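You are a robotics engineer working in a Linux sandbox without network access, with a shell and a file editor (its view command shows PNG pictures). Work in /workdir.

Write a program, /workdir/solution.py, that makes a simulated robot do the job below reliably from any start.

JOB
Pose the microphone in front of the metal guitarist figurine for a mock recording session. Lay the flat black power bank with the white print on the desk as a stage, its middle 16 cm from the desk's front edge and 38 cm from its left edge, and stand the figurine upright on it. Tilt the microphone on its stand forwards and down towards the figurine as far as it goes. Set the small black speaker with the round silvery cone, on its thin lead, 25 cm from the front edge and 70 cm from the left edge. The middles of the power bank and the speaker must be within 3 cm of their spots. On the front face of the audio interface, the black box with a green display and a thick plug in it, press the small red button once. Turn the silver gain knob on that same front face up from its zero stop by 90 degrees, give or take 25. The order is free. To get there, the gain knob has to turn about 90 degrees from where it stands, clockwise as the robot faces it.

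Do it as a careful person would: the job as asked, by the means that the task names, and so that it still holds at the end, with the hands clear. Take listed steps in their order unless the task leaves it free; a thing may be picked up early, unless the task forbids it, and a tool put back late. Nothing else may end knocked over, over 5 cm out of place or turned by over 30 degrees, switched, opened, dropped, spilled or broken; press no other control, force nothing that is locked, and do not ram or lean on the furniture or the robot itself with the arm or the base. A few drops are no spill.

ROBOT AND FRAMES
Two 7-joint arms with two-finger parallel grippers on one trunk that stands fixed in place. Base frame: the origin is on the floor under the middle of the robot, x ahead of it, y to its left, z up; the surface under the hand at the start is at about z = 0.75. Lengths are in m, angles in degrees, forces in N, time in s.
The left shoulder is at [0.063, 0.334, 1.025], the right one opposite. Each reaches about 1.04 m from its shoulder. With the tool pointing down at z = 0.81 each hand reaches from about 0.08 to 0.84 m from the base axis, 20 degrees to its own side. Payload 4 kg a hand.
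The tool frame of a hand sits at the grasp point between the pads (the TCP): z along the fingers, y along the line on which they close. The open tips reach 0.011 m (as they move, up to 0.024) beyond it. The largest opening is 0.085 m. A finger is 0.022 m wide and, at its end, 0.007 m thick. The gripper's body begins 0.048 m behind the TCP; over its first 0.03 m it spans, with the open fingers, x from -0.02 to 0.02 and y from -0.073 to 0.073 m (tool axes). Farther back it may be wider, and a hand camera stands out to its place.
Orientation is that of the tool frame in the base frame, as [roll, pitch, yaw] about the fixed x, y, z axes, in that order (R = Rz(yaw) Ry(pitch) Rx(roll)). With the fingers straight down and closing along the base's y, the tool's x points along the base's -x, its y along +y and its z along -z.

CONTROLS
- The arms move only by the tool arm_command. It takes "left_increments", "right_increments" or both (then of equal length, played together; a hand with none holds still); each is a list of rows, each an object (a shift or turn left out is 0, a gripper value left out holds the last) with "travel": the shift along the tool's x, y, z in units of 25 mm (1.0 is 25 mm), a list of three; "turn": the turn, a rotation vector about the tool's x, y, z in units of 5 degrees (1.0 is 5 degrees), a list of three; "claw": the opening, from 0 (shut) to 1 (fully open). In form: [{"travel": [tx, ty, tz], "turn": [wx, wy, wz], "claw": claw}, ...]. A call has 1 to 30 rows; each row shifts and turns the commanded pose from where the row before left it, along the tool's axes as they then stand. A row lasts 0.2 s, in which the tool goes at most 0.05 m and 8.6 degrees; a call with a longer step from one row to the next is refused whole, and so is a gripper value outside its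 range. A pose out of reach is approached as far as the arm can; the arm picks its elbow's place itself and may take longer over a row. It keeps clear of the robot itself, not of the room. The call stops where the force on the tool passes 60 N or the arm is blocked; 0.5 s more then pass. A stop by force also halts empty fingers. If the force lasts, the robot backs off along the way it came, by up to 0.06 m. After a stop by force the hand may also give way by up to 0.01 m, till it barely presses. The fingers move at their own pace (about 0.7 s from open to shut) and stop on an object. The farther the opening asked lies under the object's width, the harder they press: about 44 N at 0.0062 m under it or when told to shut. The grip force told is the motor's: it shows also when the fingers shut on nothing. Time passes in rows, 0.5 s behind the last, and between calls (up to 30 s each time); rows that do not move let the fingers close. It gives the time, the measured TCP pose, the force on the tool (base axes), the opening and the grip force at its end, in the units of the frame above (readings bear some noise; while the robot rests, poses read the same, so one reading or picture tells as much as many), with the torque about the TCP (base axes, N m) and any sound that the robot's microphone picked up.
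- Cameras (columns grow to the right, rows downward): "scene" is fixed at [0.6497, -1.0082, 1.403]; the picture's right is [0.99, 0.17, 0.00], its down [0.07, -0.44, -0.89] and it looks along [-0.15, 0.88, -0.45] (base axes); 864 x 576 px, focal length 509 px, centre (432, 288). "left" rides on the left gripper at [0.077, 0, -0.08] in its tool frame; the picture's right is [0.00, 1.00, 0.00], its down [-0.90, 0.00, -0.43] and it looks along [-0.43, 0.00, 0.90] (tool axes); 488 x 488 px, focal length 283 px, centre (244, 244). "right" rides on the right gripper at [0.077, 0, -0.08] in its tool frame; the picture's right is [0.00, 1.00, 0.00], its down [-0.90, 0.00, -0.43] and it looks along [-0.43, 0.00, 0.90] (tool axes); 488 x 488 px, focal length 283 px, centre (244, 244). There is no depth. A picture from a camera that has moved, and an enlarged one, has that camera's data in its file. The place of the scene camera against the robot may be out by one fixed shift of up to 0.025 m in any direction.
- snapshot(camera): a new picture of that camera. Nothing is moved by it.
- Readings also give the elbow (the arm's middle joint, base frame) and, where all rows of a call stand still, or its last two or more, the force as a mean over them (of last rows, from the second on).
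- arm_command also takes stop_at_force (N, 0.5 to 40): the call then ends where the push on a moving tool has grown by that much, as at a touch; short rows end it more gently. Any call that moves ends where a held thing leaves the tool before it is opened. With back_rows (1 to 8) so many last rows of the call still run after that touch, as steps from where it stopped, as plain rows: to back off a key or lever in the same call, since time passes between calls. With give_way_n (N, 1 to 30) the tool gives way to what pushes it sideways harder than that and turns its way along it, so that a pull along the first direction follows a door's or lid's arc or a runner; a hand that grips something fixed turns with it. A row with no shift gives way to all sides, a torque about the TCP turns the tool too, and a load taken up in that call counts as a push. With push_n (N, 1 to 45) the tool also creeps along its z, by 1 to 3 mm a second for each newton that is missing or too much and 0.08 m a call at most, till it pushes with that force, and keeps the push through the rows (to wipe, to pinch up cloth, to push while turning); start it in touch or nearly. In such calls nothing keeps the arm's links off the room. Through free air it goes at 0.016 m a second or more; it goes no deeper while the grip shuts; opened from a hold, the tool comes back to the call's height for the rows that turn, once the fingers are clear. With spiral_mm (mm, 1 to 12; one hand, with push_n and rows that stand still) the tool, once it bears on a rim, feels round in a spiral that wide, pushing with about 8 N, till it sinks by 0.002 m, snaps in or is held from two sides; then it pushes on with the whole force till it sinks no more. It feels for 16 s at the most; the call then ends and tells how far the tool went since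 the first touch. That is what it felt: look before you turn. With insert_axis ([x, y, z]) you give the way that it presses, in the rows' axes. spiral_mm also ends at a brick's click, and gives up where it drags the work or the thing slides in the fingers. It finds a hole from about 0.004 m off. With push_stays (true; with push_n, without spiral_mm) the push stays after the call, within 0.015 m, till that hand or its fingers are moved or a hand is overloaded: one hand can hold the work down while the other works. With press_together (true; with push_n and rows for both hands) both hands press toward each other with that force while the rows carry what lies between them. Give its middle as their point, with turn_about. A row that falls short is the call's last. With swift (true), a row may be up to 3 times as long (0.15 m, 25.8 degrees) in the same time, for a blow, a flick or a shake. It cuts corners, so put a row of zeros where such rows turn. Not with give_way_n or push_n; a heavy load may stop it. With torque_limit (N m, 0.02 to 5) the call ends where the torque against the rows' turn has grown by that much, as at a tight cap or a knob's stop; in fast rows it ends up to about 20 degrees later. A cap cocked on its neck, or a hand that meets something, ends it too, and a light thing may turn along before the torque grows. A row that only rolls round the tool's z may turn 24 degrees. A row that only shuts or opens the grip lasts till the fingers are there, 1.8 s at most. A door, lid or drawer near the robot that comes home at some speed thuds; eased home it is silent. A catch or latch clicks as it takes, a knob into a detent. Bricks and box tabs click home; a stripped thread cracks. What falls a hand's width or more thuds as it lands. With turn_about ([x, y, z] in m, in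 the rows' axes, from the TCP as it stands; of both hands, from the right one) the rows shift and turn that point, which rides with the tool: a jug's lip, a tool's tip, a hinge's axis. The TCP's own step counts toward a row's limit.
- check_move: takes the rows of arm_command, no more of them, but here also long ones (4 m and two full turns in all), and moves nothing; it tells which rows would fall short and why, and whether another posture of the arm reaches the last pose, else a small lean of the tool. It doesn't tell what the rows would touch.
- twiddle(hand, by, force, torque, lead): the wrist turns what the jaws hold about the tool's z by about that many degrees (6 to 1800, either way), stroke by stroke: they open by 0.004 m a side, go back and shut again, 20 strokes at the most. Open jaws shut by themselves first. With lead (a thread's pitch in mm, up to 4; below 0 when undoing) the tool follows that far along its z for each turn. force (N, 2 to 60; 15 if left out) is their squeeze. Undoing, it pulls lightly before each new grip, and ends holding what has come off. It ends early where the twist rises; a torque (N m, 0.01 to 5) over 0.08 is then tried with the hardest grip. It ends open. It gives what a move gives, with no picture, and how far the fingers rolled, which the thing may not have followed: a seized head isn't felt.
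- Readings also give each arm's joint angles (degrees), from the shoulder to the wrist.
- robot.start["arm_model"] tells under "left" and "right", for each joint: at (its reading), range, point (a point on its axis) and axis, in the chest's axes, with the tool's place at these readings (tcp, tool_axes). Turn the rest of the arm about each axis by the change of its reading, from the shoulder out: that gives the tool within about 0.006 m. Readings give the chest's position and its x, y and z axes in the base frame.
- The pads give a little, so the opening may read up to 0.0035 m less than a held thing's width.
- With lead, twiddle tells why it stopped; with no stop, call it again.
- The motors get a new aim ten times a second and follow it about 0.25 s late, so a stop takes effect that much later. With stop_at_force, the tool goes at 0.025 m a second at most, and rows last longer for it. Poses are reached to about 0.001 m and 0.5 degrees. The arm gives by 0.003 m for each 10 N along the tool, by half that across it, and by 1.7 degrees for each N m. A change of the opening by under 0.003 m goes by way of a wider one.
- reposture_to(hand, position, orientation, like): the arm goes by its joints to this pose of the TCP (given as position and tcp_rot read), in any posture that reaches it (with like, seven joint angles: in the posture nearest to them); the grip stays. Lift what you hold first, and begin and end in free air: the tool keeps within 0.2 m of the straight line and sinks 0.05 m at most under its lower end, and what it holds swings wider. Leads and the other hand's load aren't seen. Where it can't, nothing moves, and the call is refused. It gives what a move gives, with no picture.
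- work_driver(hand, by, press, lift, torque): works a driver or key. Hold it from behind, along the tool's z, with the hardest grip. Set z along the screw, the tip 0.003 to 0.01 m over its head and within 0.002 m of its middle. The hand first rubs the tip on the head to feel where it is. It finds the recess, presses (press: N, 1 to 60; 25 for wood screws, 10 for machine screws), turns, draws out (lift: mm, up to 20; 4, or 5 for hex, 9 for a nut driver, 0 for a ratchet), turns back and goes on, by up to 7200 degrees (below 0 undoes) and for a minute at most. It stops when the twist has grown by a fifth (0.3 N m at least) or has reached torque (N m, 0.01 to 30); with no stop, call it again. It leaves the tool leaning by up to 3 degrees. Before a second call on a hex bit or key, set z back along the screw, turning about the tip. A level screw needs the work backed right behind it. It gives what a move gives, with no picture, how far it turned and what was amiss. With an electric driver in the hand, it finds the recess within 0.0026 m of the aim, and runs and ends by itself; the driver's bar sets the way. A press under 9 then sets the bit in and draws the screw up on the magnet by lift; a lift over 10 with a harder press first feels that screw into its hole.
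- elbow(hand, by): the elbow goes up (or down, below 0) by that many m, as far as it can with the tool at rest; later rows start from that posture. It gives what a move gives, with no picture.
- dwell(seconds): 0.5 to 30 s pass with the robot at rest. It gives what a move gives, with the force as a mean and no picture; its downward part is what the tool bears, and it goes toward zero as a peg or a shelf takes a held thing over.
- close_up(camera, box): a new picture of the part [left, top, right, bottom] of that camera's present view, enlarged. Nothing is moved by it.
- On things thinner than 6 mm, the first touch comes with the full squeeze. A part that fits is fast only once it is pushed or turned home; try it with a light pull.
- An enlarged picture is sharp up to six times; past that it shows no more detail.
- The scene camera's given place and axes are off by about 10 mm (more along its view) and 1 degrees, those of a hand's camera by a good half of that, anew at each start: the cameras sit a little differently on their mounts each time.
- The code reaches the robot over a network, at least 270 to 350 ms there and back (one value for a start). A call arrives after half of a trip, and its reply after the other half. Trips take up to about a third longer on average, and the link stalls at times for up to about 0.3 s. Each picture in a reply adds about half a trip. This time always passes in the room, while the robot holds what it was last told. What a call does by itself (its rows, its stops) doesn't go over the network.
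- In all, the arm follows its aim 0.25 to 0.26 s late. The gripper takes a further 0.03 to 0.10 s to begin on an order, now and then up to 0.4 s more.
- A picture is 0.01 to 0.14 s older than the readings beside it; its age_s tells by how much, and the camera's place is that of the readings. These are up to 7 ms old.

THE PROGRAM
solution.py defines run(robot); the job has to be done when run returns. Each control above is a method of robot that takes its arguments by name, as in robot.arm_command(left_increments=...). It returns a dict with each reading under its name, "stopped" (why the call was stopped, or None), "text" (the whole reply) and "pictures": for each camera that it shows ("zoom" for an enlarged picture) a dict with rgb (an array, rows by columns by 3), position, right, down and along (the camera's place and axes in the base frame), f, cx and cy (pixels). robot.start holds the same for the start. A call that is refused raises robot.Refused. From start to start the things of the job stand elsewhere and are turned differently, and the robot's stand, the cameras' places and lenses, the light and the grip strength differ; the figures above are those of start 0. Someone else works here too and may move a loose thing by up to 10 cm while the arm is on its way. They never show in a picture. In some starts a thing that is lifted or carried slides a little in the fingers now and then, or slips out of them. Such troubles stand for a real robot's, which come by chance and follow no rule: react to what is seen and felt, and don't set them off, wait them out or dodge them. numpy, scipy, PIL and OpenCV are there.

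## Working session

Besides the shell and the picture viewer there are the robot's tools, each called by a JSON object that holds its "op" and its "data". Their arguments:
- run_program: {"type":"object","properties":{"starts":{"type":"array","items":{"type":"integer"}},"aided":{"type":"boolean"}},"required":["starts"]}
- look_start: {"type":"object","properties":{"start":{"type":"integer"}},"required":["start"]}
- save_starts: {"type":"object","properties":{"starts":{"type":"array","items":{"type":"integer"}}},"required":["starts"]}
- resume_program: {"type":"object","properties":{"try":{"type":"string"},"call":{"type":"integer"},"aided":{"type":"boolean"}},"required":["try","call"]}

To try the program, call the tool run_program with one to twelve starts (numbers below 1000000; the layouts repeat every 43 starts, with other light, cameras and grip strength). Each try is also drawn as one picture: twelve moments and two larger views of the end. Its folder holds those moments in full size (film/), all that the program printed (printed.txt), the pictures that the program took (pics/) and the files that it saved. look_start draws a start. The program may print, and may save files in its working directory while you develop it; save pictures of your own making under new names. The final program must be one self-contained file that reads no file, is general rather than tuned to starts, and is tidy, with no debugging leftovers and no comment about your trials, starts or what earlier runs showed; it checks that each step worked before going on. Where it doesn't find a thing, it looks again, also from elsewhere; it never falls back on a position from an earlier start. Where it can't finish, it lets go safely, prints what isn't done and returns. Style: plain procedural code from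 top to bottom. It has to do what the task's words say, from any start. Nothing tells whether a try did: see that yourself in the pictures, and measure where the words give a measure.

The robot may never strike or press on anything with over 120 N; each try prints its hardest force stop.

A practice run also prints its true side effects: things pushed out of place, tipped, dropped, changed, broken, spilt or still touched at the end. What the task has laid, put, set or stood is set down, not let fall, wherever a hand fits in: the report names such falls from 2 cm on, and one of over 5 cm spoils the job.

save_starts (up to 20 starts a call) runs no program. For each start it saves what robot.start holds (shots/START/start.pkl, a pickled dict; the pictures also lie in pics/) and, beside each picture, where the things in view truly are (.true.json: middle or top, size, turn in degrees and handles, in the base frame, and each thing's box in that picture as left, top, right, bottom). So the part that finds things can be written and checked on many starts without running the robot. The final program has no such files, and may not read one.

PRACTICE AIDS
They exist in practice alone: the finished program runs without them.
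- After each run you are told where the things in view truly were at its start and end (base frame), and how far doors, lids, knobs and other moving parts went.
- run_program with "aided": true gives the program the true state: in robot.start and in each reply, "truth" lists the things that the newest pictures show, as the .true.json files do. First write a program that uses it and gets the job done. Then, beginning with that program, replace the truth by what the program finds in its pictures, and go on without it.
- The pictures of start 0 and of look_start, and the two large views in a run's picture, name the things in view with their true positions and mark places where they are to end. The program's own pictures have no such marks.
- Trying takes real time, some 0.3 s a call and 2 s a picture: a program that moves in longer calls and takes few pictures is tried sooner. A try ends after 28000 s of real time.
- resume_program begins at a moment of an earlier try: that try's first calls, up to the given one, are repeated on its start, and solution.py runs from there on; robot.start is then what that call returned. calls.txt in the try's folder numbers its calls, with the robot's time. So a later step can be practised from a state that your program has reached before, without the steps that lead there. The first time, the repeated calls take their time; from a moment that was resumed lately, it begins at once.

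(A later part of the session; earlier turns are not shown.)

```bash
cd /workdir && sed -n 1,420p solution.py
```

```text
"""Sets the desk up for a mock recording session.

Things are found by fitting their outlines to the edges in the hand cameras' pictures.
A pose is [x, y, z, yaw] in the base frame, in metres and degrees; outlines are given in millimetres.
"""
import itertools

import cv2
import numpy as np
from scipy.optimize import least_squares
from scipy.spatial.transform import Rotation

X, Y, UP = np.eye(3)
DESK_Z = 0.75
STAGE_SPOT = (0.16, 0.38)       # from the desk's front edge, from its left edge
SPEAKER_SPOT = (0.25, 0.70)
TOLERANCE = 0.016
GAIN_TURN = 90
RAISED, LOWERED = 20, 65        # the tilt of the microphone's head from the upright: at rest, at its lower stop

OPEN = 0.085
CLEAR_Z = 1.0                   # from here up, the fingers pass over the figurine
REACH = 0.655                   # from the shoulder, at that height with the fingers down
SHOULDER = {'left': np.array([0.063, 0.334]), 'right': np.array([0.063, -0.334])}
EASY_POSTURE = [10, 15, 0, 75, 0, 90, 0]        # joint angles: the elbow high, the wrist unwound
CAMERA = np.array([0.077, 0, -0.08])
FINGER_EDGE = np.array([0.0095, 0, 0.023])      # the tip's edge that leads when the tool leans forwards
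GRIPPER_IN_PICTURE = np.array([[0, 355], [100, 280], [170, 280], [170, 370], [135, 420], [353, 420], [318, 370],
                               [318, 280], [388, 280], [488, 355], [488, 488], [0, 488]])
FAINT = 0.04                    # edges of less contrast than this count less
CLUTTER = 0.45                  # ground with a greater share of edges is not bare desk
LOOKOUT_Z = 1.12
LOOKOUTS = {'left': [(0.44, 0.08, 0), (0.48, 0.32, 0)],         # x, y, lean; a hand waits at its last one
            'right': [(0.44, -0.12, 0), (0.56, -0.40, 15)]}

reading = {}    # the robot's newest reply
aim = {}        # hand: commanded position and orientation
mount = {}      # hand: its camera's place from the TCP (camera axes) and the correction of its axes
places = {}     # name: pose, as last seen
progress = {}   # what a repeated step has to know of its earlier attempts


class Trouble(Exception):
    """A step did not work out."""


class FellShort(Trouble):
    """A hand did not reach its pose."""


# ---------------------------------------------------------------- geometry

def turn(axis, degrees):
    return Rotation.from_rotvec(np.multiply.outer(degrees, axis), degrees=True).as_matrix()


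def wrap(degrees, period=360):
    return (degrees + period / 2) % period - period / 2


def apart(a, b):
    return np.linalg.norm(a[..., :2] - b[..., :2], axis=-1)


def world(pose, millimetres):
    """Points on a thing, in the base frame."""
    return pose[:3] + np.asarray(millimetres) / 1000 @ turn(UP, pose[3]).T


def on_desk(from_front, from_left, height=0.0):
    return world(places['desk'], np.array([from_front, -from_left, height]) * 1000)


def tool(heading=0, lean=0, roll=0):
    """Fingers down, then swung towards the heading by lean; at roll 0 the camera is on the far side."""
    return turn(UP, heading) @ turn(Y, -lean) @ turn(UP, roll) @ np.diag([1, -1, -1])


# ---------------------------------------------------------------- outlines
# A row holds a point, the way the edge runs there, and the radius by which the edge stands off the point.

def line(start, end, count, radius=0.0):
    way = np.subtract(end, start)
    points = start + np.outer((np.arange(count) + 0.5) / count, way)
    return np.c_[points, np.tile(way, (count, 1)), np.full(count, radius)] / 1000


def rod(start, end, count, radius):
    return np.vstack([line(start, end, count, radius), line(end, start, count, radius)])


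def ring(centre, axis, count, radius):
    spokes = radius * turn(axis, np.arange(count) * 360 / count) @ Y
    return np.c_[centre + spokes, np.cross(axis, spokes), np.zeros(count)] / 1000


def ball(centre, count, radius):
    slopes = np.degrees(np.arcsin(np.linspace(-0.98, 0.98, count)))
    ways = radius * turn(UP, np.arange(count) * 137.5) @ turn(Y, slopes) @ X
    return np.c_[np.tile(centre, (count, 1)), ways, np.full(count, radius)] / 1000


def rectangle(centre, length, width, count, radius=0.0):
    x, y = length / 2 - radius, width / 2 - radius
    corners = np.add(centre, [(x, y, 0), (-x, y, 0), (-x, -y, 0), (x, -y, 0)])
    return np.vstack([line(corners[i - 1], corners[i], count, radius) for i in range(4)])


def open_finger(side):
    pad, seam, back = side * 42.5, side * 43.7, side * 49.1
    return np.vstack([line((11, seam, -25), (11, seam, 7), 8), line((11, back, -25), (11, back, 7), 8),
                      line((-11, pad, -25), (-11, pad, 7), 8), line((-7, pad, 11), (7, pad, 11), 8),
                      line((11, seam, -26.2), (11, back, -26.2), 4), line((9.7, pad, 10), (9.7, back, 10), 4)])


def microphone_head(tilt):
    """The middle of the head, with the line from the swivel to it tilted forwards from the upright."""
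    return 308 * UP + turn(Y, -tilt) @ (123 * UP)


HEAD_RADIUS = 23.8
KNOB = np.array([-6, 0, 24.5])          # on the interface: x into its front face, y to the left
BUTTON = np.array([-5, -21.7, 24.5])
OUTLINES = {
    'fingers': [open_finger(1), open_finger(-1)],
    'power bank': [rectangle((0, 0, 9), 99.5, 66, 12, 10)],
    'speaker': [np.vstack([rectangle((0, 0, 15), 29, 30.5, 6), rectangle((0, 0, 1), 29, 30.5, 6)]),
                ring((0, -1.9, 15.8), UP, 36, 9)],
    'figurine': [rectangle((-2.8, 0, 2), 66.3, 46, 10), ring((0, 0, 170.5), UP, 32, 13.8),
                 np.vstack([rod((55, -12.8, 137.5), (0, -12.5, 86.6), 10, 2.5),
                            ball((45.4, -5.6, 120), 8, 5), ball((11.4, 1.6, 84.5), 8, 7.6)])],
    'interface': [np.vstack([line((3.7, -48, 47), (3.7, 55, 47), 10), line((1.1, -48, 44.2), (1.1, 55, 44.2), 10),
                             line((111.6, -48, 46), (111.6, 55, 46), 8), line((1, -48, 4.6), (1, 25, 4.6), 6)]),
                  np.vstack([line((5, -49.6, 40), (100, -49.6, 40), 10, 8),
                             line((100, 57.1, 36.8), (5, 57.1, 36.8), 10, 9),
                             line((-1, -56.8, 12), (-1, -56.8, 36), 5), line((-1, 63.2, 12), (-1, 63.2, 36), 5)]),
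                  np.vstack([ring((49, 23.9, 58), UP, 16, 11.5), ring((-12.1, 0, 24.9), X, 12, 7.6),
                             rod((-2, 0, 24.5), (-11, 0, 24.5), 4, 7.4), ring((-4.1, -21.6, 24.6), X, 8, 3.8)])],
    'microphone': [ball(microphone_head(RAISED), 50, HEAD_RADIUS),
                   np.vstack([rod((0, 0, 168), (0, 0, 248), 15, 6.1), rod((0, 0, 50), (0, 0, 148), 10, 13)])],
}
LEAST_AGREEMENT = {'fingers': (0.3, 0.3), 'power bank': (0.35,), 'speaker': (0.08, 0.5), 'figurine': (0.1, 0.2, 0.08),
                   'interface': (0.4, 0.3, 0.2), 'microphone': (0.35, 0.25)}
SEARCH_STEPS = {'power bank': (0.006, 0.006, 0, 16), 'figurine': (0.004, 0.004, 0, 18),
                'speaker': (0.004, 0.004, 0, 60)}
BANK_THICKNESS = 0.02
LIFT = 0.016                    # things are carried this low, so that a fall does them no harm
# The TCP's height over a thing's foot to grip it and to look at it, its width, the openings to pass round it and to
# grip it, and how far it is carried in a row. The figurine is taken by the brim of its hat.
GRASPS = {'power bank': dict(height=0.021, view=0.25, width=0.066, opening=OPEN, grip=0.054, pace=0.018),
          'figurine': dict(height=0.181, view=0.25, width=0.0275, opening=0.07, grip=0.0225, pace=0.01),
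          'speaker': dict(height=0.027, view=0.14, width=0.031, opening=0.052, grip=0.019, pace=0.018)}


# ---------------------------------------------------------------- pictures

def measured(hand):
    rotation = Rotation.from_euler('xyz', reading[hand + '_tcp_rot'], degrees=True)
    return np.array(reading[hand + '_position']), rotation.as_matrix()


def edge_field(rgb, free, blur):
    """Each pixel's edge direction as a doubled angle, whatever the contrast, and whether the pixel counts."""
    image = cv2.GaussianBlur(np.sqrt(rgb.astype(np.float32) / 255 + 0.03), (0, 0), blur)
    gy, gx = np.gradient(image, axis=(0, 1))
    xx, yy, xy = (gx * gx).sum(2), (gy * gy).sum(2), (gx * gy).sum(2)
    power = xx + yy + 1e-9
    norm = np.sqrt(power * (cv2.dilate(power, np.ones((3, 3))) + (FAINT / blur) ** 2))
    return np.dstack([(xx - yy) / norm, 2 * xy / norm, np.ones_like(xx)]) * free[..., None]


def with_edges(view, free):
    return dict(view, free=free, soft=edge_field(view['rgb'], free, 1.8), sharp=edge_field(view['rgb'], free, 0.8))


def make_view(hand, picture, enlarged=False):
    free = np.ones(picture['rgb'].shape[:2], np.uint8)
    if not enlarged:
        cv2.fillPoly(free, [GRIPPER_IN_PICTURE], 0)
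    axes = Rotation.from_matrix(np.c_[picture['right'], picture['down'], picture['along']]).as_matrix()
    tcp, orientation = measured(hand)
    return with_edges(dict(hand=hand, rgb=picture['rgb'], tcp=tcp, tool=orientation, given_axes=axes,
                           f=float(picture['f']), centre=np.float32([picture['cx'], picture['cy']]) - 0.5), free)


def mounted(view):
    """The view with its camera's calibrated place and axes."""
    offset, correction = mount[view['hand']]
    axes = view['given_axes'] @ correction
    return dict(view, axes=axes, eye=view['tcp'] + axes @ offset)


def snap(robot, hand):
    reading.update(robot.snapshot(camera=hand))
    aim[hand] = measured(hand)
    return make_view(hand, reading['pictures'][hand])


def look(robot, hand):
    return mounted(snap(robot, hand))


def enlarge(robot, view, point, half):
    u, v = np.clip(pixels(view, point), half, len(view['rgb']) - half).astype(int).tolist()
    reading.update(robot.close_up(camera=view['hand'], box=[u - half, v - half, u + half, v + half]))
    return mounted(make_view(view['hand'], reading['pictures']['zoom'], enlarged=True))


def pixels(view, points):
    local = (points - view['eye']) @ view['axes']
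    return local[..., :2] / np.maximum(local[..., 2:], 1e-3) * view['f'] + view['centre']


def colours(view, points):
    """The colours at a list of points; NaN where they are not in the picture."""
    image = np.where(view['free'][..., None], np.float32(view['rgb']), np.nan)
    at = np.float32(pixels(view, points))[None]
    return cv2.remap(image, at, None, cv2.INTER_LINEAR, borderValue=[np.nan] * 3)[0]


# ---------------------------------------------------------------- fitting outlines

def evidence(views, outline, poses, field):
    """For each pose, the outline's fit to the edges summed over the pictures, and in how many of them it lies."""
    poses, outline = np.atleast_2d(poses), np.float32(outline)
    spins = np.float32(turn(UP, poses[:, 3]))
    total = seen = 0
    for view in views:
        into = np.float32(view['axes'].T) @ spins
        origins = np.float32((poses[:, :3] - view['eye']) @ view['axes'])
        x, y, z = (into @ outline[:, :3].T + origins[..., None]).swapaxes(0, 1)
        u, v, w = (into @ outline[:, 3:6].T).swapaxes(0, 1)
        a, b, c = y * w - z * v, z * u - x * w, x * v - y * u       # square to the edge and to the line of sight
        across = a * a + b * b + 1e-18
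        out = outline[:, 6] / np.sqrt(across + c * c)
        scale = view['f'] / np.maximum(z + out * c, 1e-3)
        edges = cv2.remap(view[field], (x + out * a) * scale + view['centre'][0],
                          (y + out * b) * scale + view['centre'][1], cv2.INTER_LINEAR)
        total = total + ((edges[..., 0] * (a * a - b * b) + edges[..., 1] * 2 * a * b) / across).mean(1)
        seen = seen + edges[..., 2].mean(1)
    return total, np.maximum(seen, 0.8)


def agreement(views, outline, poses, field='sharp'):
    """For each pose, how well the outline lies on the pictures' edges: 1 at best, about 0 by chance."""
    return np.divide(*evidence(views, outline, poses, field))


def certainty(views, outline, poses, field='sharp'):
    """The agreement, counting for more where several pictures share it."""
    total, seen = evidence(views, outline, poses, field)
    return total / np.sqrt(seen)


def stands_free(views, poses):
    """For each pose, whether the desk round it is mostly bare."""
    around = poses[:, None, :3] + ring((0, 0, 0), UP, 24, 75)[:, :3]
    edges = np.hstack([cv2.remap(view['soft'], np.float32(pixels(view, around)), None, cv2.INTER_LINEAR)
                       for view in views])
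    return np.hypot(edges[..., 0], edges[..., 1]).sum(1) < CLUTTER * edges[..., 2].sum(1)


def refine(views, outline, pose, spread):
    random = np.random.default_rng(0)
    for shrink in 0.7 ** np.arange(8):
        poses = np.vstack([pose, pose + random.normal(size=(300, 4)) * spread * shrink])
        pose = poses[agreement(views, outline, poses).argmax()]
    return pose


def grid(middle, reach, step):
    """Poses that reach so far to each side of a middle pose, one row for each place."""
    ticks = [np.arange(-(r // s), r // s + 1) * s if r else [0] for r, s in zip(reach, step)]
    return middle + np.stack(np.meshgrid(*ticks), -1).reshape(-1, len(ticks[3]), 4)


def candidates(views, outline, poses, step, count):
    """The best fitting of the poses that are not neighbours, each refined."""
    poses, sparse = poses.reshape(-1, 4), outline[::max(1, len(outline) // 40)]
    scores = np.hstack([[]] + [certainty(views, sparse, poses[i:i + 2000], 'soft') for i in range(0, len(poses), 2000)])
    found = []
    while len(found) < count and np.isfinite(scores).any():
        best = poses[scores.argmax()]
        found.append(refine(views, outline, best, 0.6 * np.array(step)))
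        scores[(abs(poses - best) <= 2.5 * np.array(step)).all(1)] = -np.inf
    return found


def brightness(view, pose, outline, percentile=50):
    greys = colours(view, world(pose, outline[:, :3] * 1000)).mean(1)
    return np.nanpercentile(greys, percentile) if np.isfinite(greys).mean() > 0.5 else np.nan


def looks_right(view, name, pose):
    """Whether the picture shows what marks the thing out: a dark top, a silvery cone, a green display."""
    if name == 'power bank':
        top, around = rectangle((0, 0, 20), 84, 54, 8), rectangle((0, 0, 0), 140, 106, 8)
        return brightness(view, pose, top, 30) < 0.7 * brightness(view, pose, around, 30)
    if name == 'speaker':
        cone, case = [brightness(view, pose, ring((0, -1.9, 16), UP, 16, radius)) for radius in (4, 12)]
        clearly_round = agreement([view], OUTLINES[name][1], pose)[0] > 0.7
        return cone > 1.8 * case and (cone > 180 or clearly_round)
    if name == 'interface':
        display = list(itertools.product([0], range(-13, 9), range(33, 42)))
        red, green, _ = colours(view, world(pose, display)).T
        return np.mean(green > 1.2 * red + 2) > 0.07
    return True


def best_pose(views, name, poses, step):
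    """The thing's pose, searched for among those of a grid, or None. Each part of its outline has to show."""
    parts = OUTLINES[name]
    poses = [pose for pose in candidates(views, np.vstack(parts), poses, step, 16)
             if all(agreement(views, part, pose)[0] > least for part, least in zip(parts, LEAST_AGREEMENT[name]))
             and any(looks_right(view, name, pose) for view in views)]
    return max(poses, key=lambda pose: sum(certainty(views, part, pose)[0] for part in parts), default=None)


def find(views, name, middle, reach, step):
    return best_pose(views, name, grid(middle, reach, step), step)


# ---------------------------------------------------------------- moving

def follow(robot, hand, poses, step=0.04, **options):
    """Moves the tool through the poses. Returns whether a touch that was asked for ended the move."""
    rows = []
    position, orientation = aim[hand]
    for target, facing in poses:
        swing = Rotation.from_matrix(orientation.T @ facing).as_rotvec(degrees=True)
        count = int(max(np.linalg.norm(target - position) / step, np.linalg.norm(swing) / 8)) + 1
        for _ in range(count):
            travel = orientation.T @ (target - position) / count
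            rows.append({'travel': (travel / 0.025).tolist(), 'turn': (swing / count / 5).tolist()})
            orientation = orientation @ Rotation.from_rotvec(swing / count, degrees=True).as_matrix()
        position = target
    for i in range(0, len(rows), 30):
        reading.update(robot.arm_command(**{hand + '_increments': rows[i:i + 30]}, **options))
        if reading['stopped']:
            aim[hand] = measured(hand)
            if 'stop_at_force' in options and 'force' in reading['stopped']:
                return True
            raise Trouble(reading['stopped'])
    if np.linalg.norm(measured(hand)[0] - position) > 0.02 + 0.001 * force(hand):
        aim[hand] = measured(hand)
        raise FellShort(f'the {hand} hand fell short')
    aim[hand] = position, orientation
    return False


def move(robot, hand, position, orientation=None, **options):
    orientation = aim[hand][1] if orientation is None else orientation
    return follow(robot, hand, [(np.array(position, float), orientation)], **options)


def settle(robot, hand):
    """Makes up for what the last move has left between the tool and its aim."""
    position, orientation = aim[hand]
    if np.linalg.norm(position - measured(hand)[0]) > 0.0012:
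        aim[hand] = measured(hand)[0], orientation
        move(robot, hand, position)


def force(hand):
    return np.linalg.norm(reading[hand + '_contact_force'])


def claw(robot, hand, opening):
    reading.update(robot.arm_command(**{hand + '_increments': [{'claw': opening / OPEN}]}))
    return reading[hand + '_width']


def above(hand, point):
    """The nearest place over a point that the hand reaches at the clear height."""
    way = point[:2] - SHOULDER[hand]
    return np.r_[SHOULDER[hand] + way * min(1, REACH / np.linalg.norm(way)), CLEAR_Z]


def rise(robot, hand):
    position = aim[hand][0]
    if position[2] < CLEAR_Z - 0.005:
        move(robot, hand, position + min(0.065, CLEAR_Z - position[2]) * UP, step=0.02)
        move(robot, hand, above(hand, position))


def go_to_lookout(robot, hand, index=-1, ahead=0):
    """Goes there straight, or by the joints if one of them is at its end."""
    x, y, lean = LOOKOUTS[hand][index]
    position, orientation = [x + 0.05 * ahead, y - 0.05 * ahead, LOOKOUT_Z], tool(0, lean + 14 * ahead)
    rise(robot, hand)
    try:
        move(robot, hand, position, orientation)
    except FellShort:
        angles = Rotation.from_matrix(orientation).as_euler('xyz', degrees=True).tolist()
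        reading.update(robot.reposture_to(hand=hand, position=position, orientation=angles, like=EASY_POSTURE))
        aim[hand] = measured(hand)


def go_home(robot, hand):
    """Takes the hand up and back to where it waits, open and with the elbow high."""
    rise(robot, hand)
    move(robot, hand, aim[hand][0], tool(bearing(hand, aim[hand][0])))
    go_to_lookout(robot, hand)
    reading.update(robot.elbow(hand=hand, by=0.1))
    claw(robot, hand, OPEN)


# ---------------------------------------------------------------- cameras and desk

def camera_offset(views):
    """The camera's place from the TCP in its own axes, from where the open fingers show."""
    in_tool = [with_edges(dict(view, eye=CAMERA, axes=view['tool'].T @ view['given_axes']), np.ones_like(view['free']))
               for view in views]
    shift = find(in_tool, 'fingers', np.zeros(4), (0.027, 0.027, 0.03, 0), (0.0015, 0.0015, 0.0015, 0))
    if shift is None:
        raise Trouble('a hand camera does not show the fingers')
    return np.mean([(CAMERA - shift[:3]) @ view['axes'] for view in in_tool], axis=0)


def calibrate(views):
```

View /workdir/pics/btn_035.png

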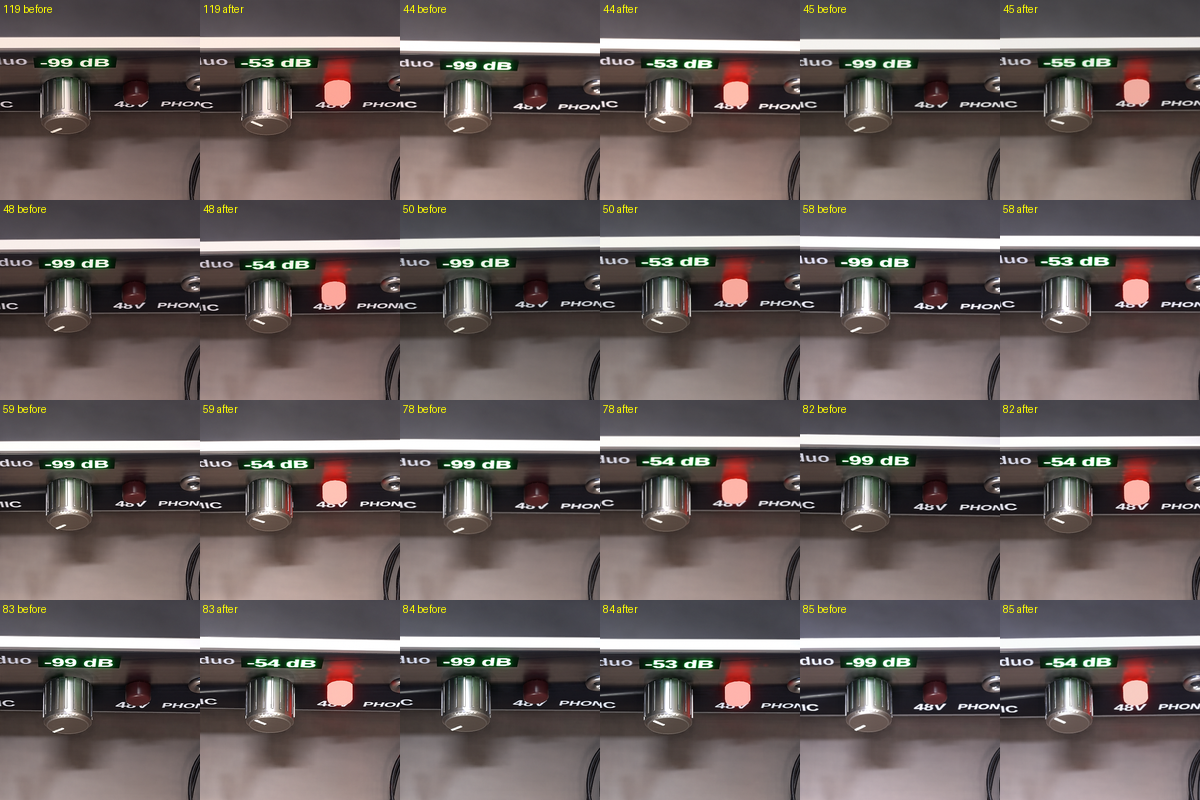

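```bash
cd /workdir && sed -n 420,890p solution.py
```

```text
def calibrate(views):
    """Finds how each hand camera sits: the lines of sight to a detail in two pictures have to meet."""
    offsets = {hand: camera_offset([view for view in views if view['hand'] == hand]) for hand in SHOULDER}
    sift = cv2.SIFT_create(contrastThreshold=0.02, enable_precise_upscale=True)
    rays, details, pairs = [], [], []
    for view in views:
        points, described = sift.detectAndCompute(view['rgb'], cv2.erode(view['free'], np.ones((25, 25))))
        rays.append(np.c_[(cv2.KeyPoint_convert(points) - view['centre']) / view['f'], np.ones(len(points))])
        details.append(described)
    for i, j in itertools.combinations(range(len(views)), 2):
        matches = [a for a, b in cv2.BFMatcher().knnMatch(details[i], details[j], k=2) if a.distance < 0.7 * b.distance]
        if len(matches) > 5 and apart(views[i]['tcp'], views[j]['tcp']) > 0.05:
            pairs.append((i, j, rays[i][[m.queryIdx for m in matches]], rays[j][[m.trainIdx for m in matches]]))

    def misses(tilts):
        for hand, tilt in zip(SHOULDER, tilts.reshape(2, 3)):
            mount[hand] = offsets[hand], Rotation.from_rotvec(tilt).as_matrix()
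        placed, gaps = [mounted(view) for view in views], [30 * tilts]
        for i, j, first, second in pairs:
            normals = np.cross(placed[j]['eye'] - placed[i]['eye'], first @ placed[i]['axes'].T)
            normals /= np.linalg.norm(normals, axis=1, keepdims=True)
            gaps.append(placed[j]['f'] * (normals @ placed[j]['axes'] * second).sum(1))
        return np.concatenate(gaps)

    tilts = np.zeros(6)
    for tolerance in (3, 0.6):
        tilts = least_squares(misses, tilts, loss='cauchy', f_scale=tolerance, x_scale=0.01).x
    misses(tilts)


def first_edge(views, pieces, start, way):
    """Shifts a line from the start pose along a way until all its pieces lie on an edge."""
    poses = start + np.outer(np.arange(0, 0.65, 0.001), np.r_[turn(UP, start[3]) @ way, 0])
    scores = np.array([agreement(views, piece, poses) for piece in pieces])
    whole = np.flatnonzero((scores.min(0) > 0.15) & (scores.mean(0) > 0.21))
    if not len(whole):
        raise Trouble('an edge of the desk is not in sight')
    return poses[whole[0] + scores.mean(0)[whole[0]:whole[0] + 6].argmax()]


def desk_corner(views):
    """The pose of the desk's front left corner."""
    front = line((0, -400, 0), (0, 400, 0), 60)
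    step = (0.002, 0, 0, 0.5)
    lines = candidates(views, front, grid((0.25, 0, DESK_Z, 0), (0.2, 0, 0, 12), step), step, 8)
    lines = [pose for pose in lines if agreement(views, front, pose)[0] > 0.35]
    if not lines:
        raise Trouble("the desk's front edge is not in sight")
    pose = max(lines, key=lambda pose: pose[0])
    return first_edge(views, np.split(line((20, 0, 0), (230, 0, 0), 45), 3), pose + [0, 0.2, 0, 0], Y)


def get_bearings(robot):
    """Calibrates the hand cameras and finds the desk. A further attempt looks from elsewhere."""
    again = bool(aim)
    views = [] if again else [make_view(hand, robot.start['pictures'][hand]) for hand in SHOULDER]
    for hand, side in (('left', 1), ('right', -1)):
        aim[hand] = measured(hand)
        move(robot, hand, (0.46, 0.3 * side, 1.15), tool(0, 0, -90 * side))
        views.append(snap(robot, hand))
    views += lookout_views(robot, ahead=int(again))
    calibrate(views)
    places['desk'] = desk_corner([mounted(view) for view in views])


def lookout_views(robot, ahead):
    views = []
    for hand in LOOKOUTS:
        for index in range(len(LOOKOUTS[hand])):
            go_to_lookout(robot, hand, index, ahead)
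            views.append(snap(robot, hand))
    return views


def locate(views, name):
    """Searches the bare desk for a thing; the figurine may stand on the power bank too."""
    step = SEARCH_STEPS[name]
    poses = grid(np.r_[on_desk(0.28, 0.64), 0], (0.28, 0.55, 0, 90 if name == 'power bank' else 180), step)
    poses = np.vstack([some[stands_free(views, some[:, 0])] for some in np.array_split(poses, 4)])
    if name == 'figurine' and places['power bank'] is not None:
        poses = np.vstack([poses, grid(top_of(places['power bank']), (0.05, 0.05, 0, 180), step)])
    return best_pose(views, name, poses, step)


def survey(robot):
    """Looks over the desk for the loose things, and again from elsewhere if one is missing."""
    views, missing = [], list(GRASPS)
    for ahead in (0, 1, -1):
        views += [mounted(view) for view in lookout_views(robot, ahead)]
        for name in missing:
            places[name] = locate(views, name)
        missing = [name for name in missing if places[name] is None]
        if not missing:
            return


# ---------------------------------------------------------------- power bank, figurine and speaker

def top_of(bank):
    """The pose in which the figurine stands on the power bank, facing the back of the desk."""
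    return np.r_[bank[:2], bank[2] + BANK_THICKNESS, 90 + wrap(bank[3] - 90, 180)]


def bearing(hand, point):
    x, y = point[:2] - SHOULDER[hand]
    return np.degrees(np.arctan2(y, x))


def plan_route(hand, name, goal, roll=None):
    """The places on the ground that the thing passes on its way to the goal, each with the tool's roll."""
    start = places[name]
    first, last = bearing(hand, start), bearing(hand, goal)
    rolls = first + wrap(start[3] - first + np.array([0, 180])) if roll is None else [roll]
    period = 360 if name == 'figurine' else 180
    swings = [0] if name == 'speaker' else wrap(goal[3] - start[3], period) + np.array([-period, 0, period])
    roll, swing = min(itertools.product(rolls, swings),
                      key=lambda way: max(abs(way[0] - first), abs(way[0] + way[1] - last)) + 0.3 * abs(way[1]))
    count = int(max(apart(start, goal), 0.15 * np.radians(abs(swing))) / GRASPS[name]['pace']) + 2
    route = np.linspace(np.r_[start[:3], roll], np.r_[goal[:3], roll + swing], count)
    route[:, 2] = np.maximum(*[np.interp(apart(route, end), (0.1, 0.115), (end[2], DESK_Z)) for end in (start, goal)])
    return route


def room_beside(route, figurine):
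    """The least gap between the figurine and the hand, camera included, on a route low over the desk."""
    limbs = [(72, -12, 0), (52, -12, 0), (52, 2, 0), (-50, -12, 0)]
    rim = world(figurine, limbs + [(x, y, 0) for x in (30, -3, -36) for y in (23, 0, -23)])
    local = ((rim - route[:, None, :3]) @ turn(UP, route[:, 3]))[..., :2]
    boxes = [((0, 0), (0.02, 0.075)), ((0.022, 0), (0.083, 0.048))]
    return min(np.linalg.norm(np.maximum(abs(local - middle) - half, 0), axis=-1).min() for middle, half in boxes)


def parking_place(route):
    """The nearest free place for the figurine that is clear of the route and in the left hand's reach."""
    figurine, speaker = places['figurine'], places['speaker']
    spots = [np.r_[on_desk(u, v), figurine[3]] for u in np.arange(0.07, 0.21, 0.015) for v in np.arange(0.12, 1, 0.015)]
    spots = [spot for spot in spots if 0.3 < apart(spot, SHOULDER['left']) < REACH - 0.01
             and room_beside(route, spot) > 0.04 and (speaker is None or apart(spot, speaker) > 0.09)]
    if not spots:
        raise Trouble('there is no free place for the figurine')
    return min(spots, key=lambda spot: apart(spot, figurine))


def grasp_pose(hand, name, pose, height):
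    """Fingers down over a pose of a route; they lean outwards just enough to reach a far thing."""
    heading = bearing(hand, places[name])
    excess = np.clip(apart(places[name], SHOULDER[hand]) - 0.68, 0, 0.13)
    return pose[:3] + height * UP, tool(heading, np.degrees(np.arcsin(excess / 0.31)), pose[3] - heading)


def check_place(robot, hand, name):
    """Takes a close look at a thing, which has to be about where it was last seen."""
    seen = find([look(robot, hand)], name, places[name], (0.06, 0.06, 0, 180), (0.002, 0.002, 0, 10))
    if seen is None or apart(seen, places[name]) > 0.012:
        raise Trouble(f'the {name} is not where it was')
    places[name] = seen


def pick(robot, hand, name, pose):
    """Grips the thing at the first pose of a route. Returns the tool's roll, as set by looks on the way down."""
    grasp = GRASPS[name]
    easy_roll = (bearing(hand, pose) + pose[3]) / 2
    move(robot, hand, above(hand, pose), tool(easy_roll))
    for height in (grasp['view'], grasp['height'] + 0.035):
        move(robot, hand, *grasp_pose(hand, name, pose, height), step=0.03)
        check_place(robot, hand, name)
        pose = np.r_[places[name][:3], easy_roll + wrap(places[name][3] - easy_roll, 180)]
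    claw(robot, hand, grasp['opening'])
    move(robot, hand, *grasp_pose(hand, name, pose, height))
    if move(robot, hand, *grasp_pose(hand, name, pose, grasp['height']), step=0.005, stop_at_force=6):
        raise Trouble(f'the fingers met something beside the {name}')
    settle(robot, hand)
    if abs(claw(robot, hand, grasp['grip']) - grasp['width']) > 0.003:
        raise Trouble(f'the {name} is not between the fingers')
    return pose[3]


def holds(hand, name):
    return reading[hand + '_width'] > GRASPS[name]['grip'] + 0.002


def take_along(robot, hand, name, poses, step=0.04):
    follow(robot, hand, poses, step)
    if not holds(hand, name):
        raise Trouble(f'the {name} slipped out')


def set_down(robot, hand, name):
    """Lowers what the hand still holds until it touches."""
    if holds(hand, name):
        x, y, _ = aim[hand][0]
        move(robot, hand, (x, y, DESK_Z + GRASPS[name]['height'] - 0.005), step=0.002, stop_at_force=4)


def bring(robot, hand, name, route):
    """Takes the held thing along the route, and back if the stage has gone from under it."""
    poses = [grasp_pose(hand, name, pose, GRASPS[name]['height'] + LIFT) for pose in route]
    try:
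        take_along(robot, hand, name, poses[:1], step=0.01)
        take_along(robot, hand, name, poses[1:])
        if route[-1, 2] > DESK_Z + 0.01:
            try:
                check_place(robot, hand, 'power bank')
            except Trouble:
                take_along(robot, hand, name, poses[::-1])
                raise
        take_along(robot, hand, name, poses[-1:])
        settle(robot, hand)
    finally:
        set_down(robot, hand, name)


def carry(robot, name, goal):
    """Moves a thing to its goal, or half way if the left hand does not reach it. The figurine makes way first."""
    start = places[name]
    hand = 'right' if name == 'speaker' else 'left'
    if hand == 'left' and apart(start, SHOULDER[hand]) > REACH:
        hand, goal = 'right', np.r_[(start[:2] + goal[:2]) / 2, DESK_Z, start[3]]
    route = plan_route(hand, name, goal)
    if name != 'figurine' and places['figurine'] is not None and room_beside(route, places['figurine']) < 0.02:
        return carry(robot, 'figurine', parking_place(route))
    try:
        roll = pick(robot, hand, name, route[0])
        bring(robot, hand, name, plan_route(hand, name, goal, roll))
    finally:
        claw(robot, hand, GRASPS[name]['opening'])
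        go_home(robot, hand)


def misplaced():
    """The loose things that were not seen at their goals, each with its goal."""
    bank = places['power bank']
    goals = {'power bank': np.r_[on_desk(*STAGE_SPOT), 90], 'figurine': None,
             'speaker': np.r_[on_desk(*SPEAKER_SPOT), 0]}
    if bank is not None and apart(bank, goals['power bank']) < TOLERANCE:
        goals['figurine'] = top_of(bank)
    return {name: goal for name, goal in goals.items()
            if goal is None or places[name] is None or np.linalg.norm((places[name] - goal)[:3]) > TOLERANCE}


def arrange_things(robot):
    for _ in range(6):
        survey(robot)
        jobs = [(name, goal) for name, goal in misplaced().items() if goal is not None and places[name] is not None]
        if not jobs:
            break
        carry(robot, *jobs[0])
    if misplaced():
        raise Trouble('not seen in place: ' + ', '.join(misplaced()))


# ---------------------------------------------------------------- audio interface

def at_panel(point, twist=0.0, slant=0.0):
    """The tool pose with the fingers' leading edge at a point of the interface, twisted about the knob's axis.

    The tool leans forwards no more than the reach calls for, which keeps the wrist bent and steady."""
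    pose = places['interface']
    knob, spin = world(pose, KNOB), turn(turn(UP, pose[3]) @ X, twist)
    orientation = tool(pose[3] + slant, np.interp(apart(knob, SHOULDER['right']), (0.8, 0.98), (31, 48)))
    return knob + spin @ (world(pose, point) - knob - orientation @ FINGER_EDGE), spin @ orientation


def look_at_panel(robot):
    """Draws back to look at the interface. Returns an enlarged view of its knob and button."""
    move(robot, 'right', *at_panel(KNOB + (-90, 0, 80)), step=0.025)
    view = look(robot, 'right')
    views = [enlarge(robot, view, world(places['interface'], (20, 3, 35)), 115)]
    pose = find(views, 'interface', places['interface'], (0.024, 0.024, 0, 12), (0.002, 0.002, 0, 3))
    if pose is None:
        raise Trouble('the interface is not where it was')
    places['interface'] = pose
    return enlarge(robot, view, world(pose, (KNOB + BUTTON) / 2), 42)


def locate_interface(robot):
    views = []
    for from_left in (0.72, 0.9, 0.6):
        move(robot, 'right', on_desk(0.38, from_left, 0.3), tool(0, 34))
        views.append(look(robot, 'right'))
        pose = find(views, 'interface', np.r_[on_desk(0.58, 0.7), 0], (0.25, 0.4, 0, 48), (0.005, 0.005, 0, 8))
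        if pose is not None:
            places['interface'] = pose
            return
    raise Trouble('the interface is not in sight')


def leave_panel(robot):
    position, orientation = aim['right']
    if position[2] < CLEAR_Z:
        move(robot, 'right', position - 0.04 * orientation[:, 2], step=0.01)
        move(robot, 'right', np.r_[position[:2] - 0.15 * orientation[:2, 2], CLEAR_Z + 0.04])
    go_to_lookout(robot, 'right')
    claw(robot, 'right', OPEN)


def pointer_angle(view):
    """Where the white line on the knob points, clockwise from straight up."""
    pose, middle = places['interface'], KNOB - 7.2 * X
    angles = np.arange(0, 360, 2)
    shifts = list(itertools.product([0], np.arange(-1.5, 1.6, 0.25), np.arange(-3, 3.1, 0.5)))
    poses = np.c_[world(pose, shifts), np.full(len(shifts), pose[3])]
    scores = [agreement([view], rod(middle + 2.3 * way, middle + 6.3 * way, 8, 0.6), poses, 'soft').max()
              for way in turn(X, angles) @ UP]
    return angles[np.argmax(scores)]


def twist_knob(robot, degrees):
    """Turns the knob in short strokes, as the desk leaves the hand little room to swing."""
    grip = KNOB + (1, 0, 1)
    strokes = int(np.ceil(abs(degrees) / 31))
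    twists = 8 + np.linspace(-0.5, 0.5, 7) * degrees / strokes
    claw(robot, 'right', 0.024)
    move(robot, 'right', *at_panel(grip - 18 * X, twists[0]), step=0.015)
    settle(robot, 'right')
    if move(robot, 'right', *at_panel(grip, twists[0]), step=0.003, stop_at_force=4):
        raise Trouble('the fingers met something beside the knob')
    for _ in range(strokes):
        settle(robot, 'right')
        try:
            if abs(claw(robot, 'right', 0.012) - 0.015) > 0.002:
                raise Trouble('the knob is not between the fingers')
            follow(robot, 'right', [at_panel(grip, twist) for twist in twists[1:]])
        finally:
            claw(robot, 'right', 0.023)
        follow(robot, 'right', [at_panel(grip, twist) for twist in twists[-2::-1]])
    move(robot, 'right', *at_panel(grip - 18 * X, twists[0]), step=0.006)


def turn_gain_up(robot):
    try:
        locate_interface(robot)
        for _ in range(4):
            pointer = pointer_angle(look_at_panel(robot))
            missing = wrap(progress.setdefault('zero', pointer) + GAIN_TURN - pointer)
            if abs(missing) < 14:
                return
            twist_knob(robot, missing)
        raise Trouble('the knob does not follow the fingers')
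    finally:
        leave_panel(robot)


def button_is_lit(view):
    return brightness(view, places['interface'], ring(BUTTON + X, X, 12, 1.5)) > 110


def push_button(robot):
    """Pushes once, in one even stroke with a corner of the shut fingers; without a click the next push goes deeper."""
    depths = (-15, -4, progress.setdefault('depth', 2.4))
    far, near, pressed = [at_panel(BUTTON + depth * X, slant=12) for depth in depths]
    claw(robot, 'right', 0)
    for pose, step in ((far, 0.015), (near, 0.004)):
        move(robot, 'right', *pose, step=step)
        settle(robot, 'right')
    move(robot, 'right', *pressed, step=0.004)
    if 'click' not in reading['text']:
        progress['depth'] += 1
    move(robot, 'right', *far)
    robot.dwell(seconds=3)      # time for the button's light to come on


def press_button(robot):
    try:
        locate_interface(robot)
        lit = button_is_lit(look_at_panel(robot))
        if lit == progress.setdefault('lit', lit):
            push_button(robot)
            if button_is_lit(look_at_panel(robot)) == lit:
                raise Trouble("the button's light has not changed")
    finally:
        leave_panel(robot)


# ---------------------------------------------------------------- microphone

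def at_head(tilt, back=0.0):
    """The tool pose in which the upper of the open fingers lies on the microphone's head."""
    pose = places['microphone']
    orientation = tool(pose[3], 39 + 0.3 * tilt, -90)
    return world(pose, microphone_head(tilt)) + orientation @ (0, 0.019, 0.01 - back), orientation


def locate_microphone(robot):
    views = []
    for from_left in (0.58, 0.42, 0.7):
        move(robot, 'left', on_desk(0.3, from_left, 0.43), tool(0, 50, -90))
        views.append(look(robot, 'left'))
        pose = find(views, 'microphone', np.r_[on_desk(0.55, 0.42), 0], (0.17, 0.3, 0, 60), (0.003, 0.003, 0, 10))
        if pose is not None and len(views) > 1:
            break
    else:
        raise Trouble('the microphone is not in sight')
    move(robot, 'left', world(pose, microphone_head(RAISED)) + (-0.08, 0.08, 0.07), tool(-20, 45))
    views.append(look(robot, 'left'))
    pose = find(views, 'microphone', pose, (0.03, 0.03, 0, 30), (0.002, 0.002, 0, 3))
    if pose is None:
        raise Trouble('the microphone is not where it was')
    places['microphone'] = pose


def head_tilt(robot):
    """Looks at the microphone from just outside its swing."""
    move(robot, 'left', *at_head(40, 0.12))
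    views, tilts = [look(robot, 'left')], np.arange(10, 80)
    poses = grid(places['microphone'], (0, 0, 0, 6), (0, 0, 0, 0.5))[0]
    scores = [agreement(views, ball(microphone_head(tilt), 50, HEAD_RADIUS), poses, 'soft').max() for tilt in tilts]
    if max(scores) < 0.33:
        raise Trouble("the microphone's head is not in sight")
    return tilts[np.argmax(scores)]


def push_head_down(robot, start):
    """Draws the head along its arc until it stays behind while the force grows."""
    tilt = start - 8
    move(robot, 'left', *at_head(tilt, 0.09))
    try:
        move(robot, 'left', *at_head(tilt), step=0.02)
        for tilt in range(start, LOWERED + 25, 2):
            before = measured('left')[0]
            move(robot, 'left', *at_head(tilt), step=0.006)
            stalled = np.linalg.norm(measured('left')[0] - before) < 0.0015
            if force('left') > (33 if stalled else 42):
                return
        raise Trouble('the microphone did not come to a stop')
    finally:
        tilt = min(tilt, LOWERED) - 8
        follow(robot, 'left', [at_head(tilt), at_head(tilt, 0.09)], step=0.015)


def tilt_microphone(robot):
    try:
        rise(robot, 'left')
        if 'head moved' not in progress:
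            locate_microphone(robot)
        tilt = head_tilt(robot)
        progress['head moved'] = True
        push_head_down(robot, tilt)
        if head_tilt(robot) < LOWERED - 4:
            raise Trouble('the microphone is not all the way down')
    finally:
        go_to_lookout(robot, 'left', 0)
        go_to_lookout(robot, 'left')


# ---------------------------------------------------------------- the job

def attempt(robot, step):
    """Tries a step up to five times. Returns what went wrong the last time, or None once it has worked."""
    for _ in range(5):
        try:
            return step(robot)
        except (Trouble, robot.Refused) as error:
            trouble = f"{step.__name__.replace('_', ' ')}: {error}"
            print('Trouble in', trouble)
    return trouble


def run(robot):
    for record in (reading, aim, mount, places, progress):
        record.clear()
    reading.update(robot.start)
    if attempt(robot, get_bearings):
        print('Not done: the whole job, for the desk was not found.')
        return
    steps = (arrange_things, turn_gain_up, press_button, tilt_microphone, arrange_things)
    troubles = {step: attempt(robot, step) for step in steps}
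    for trouble in filter(None, troubles.values()):
        print('Not done:', trouble)
    if not any(troubles.values()):
        print('The job is done.')
```

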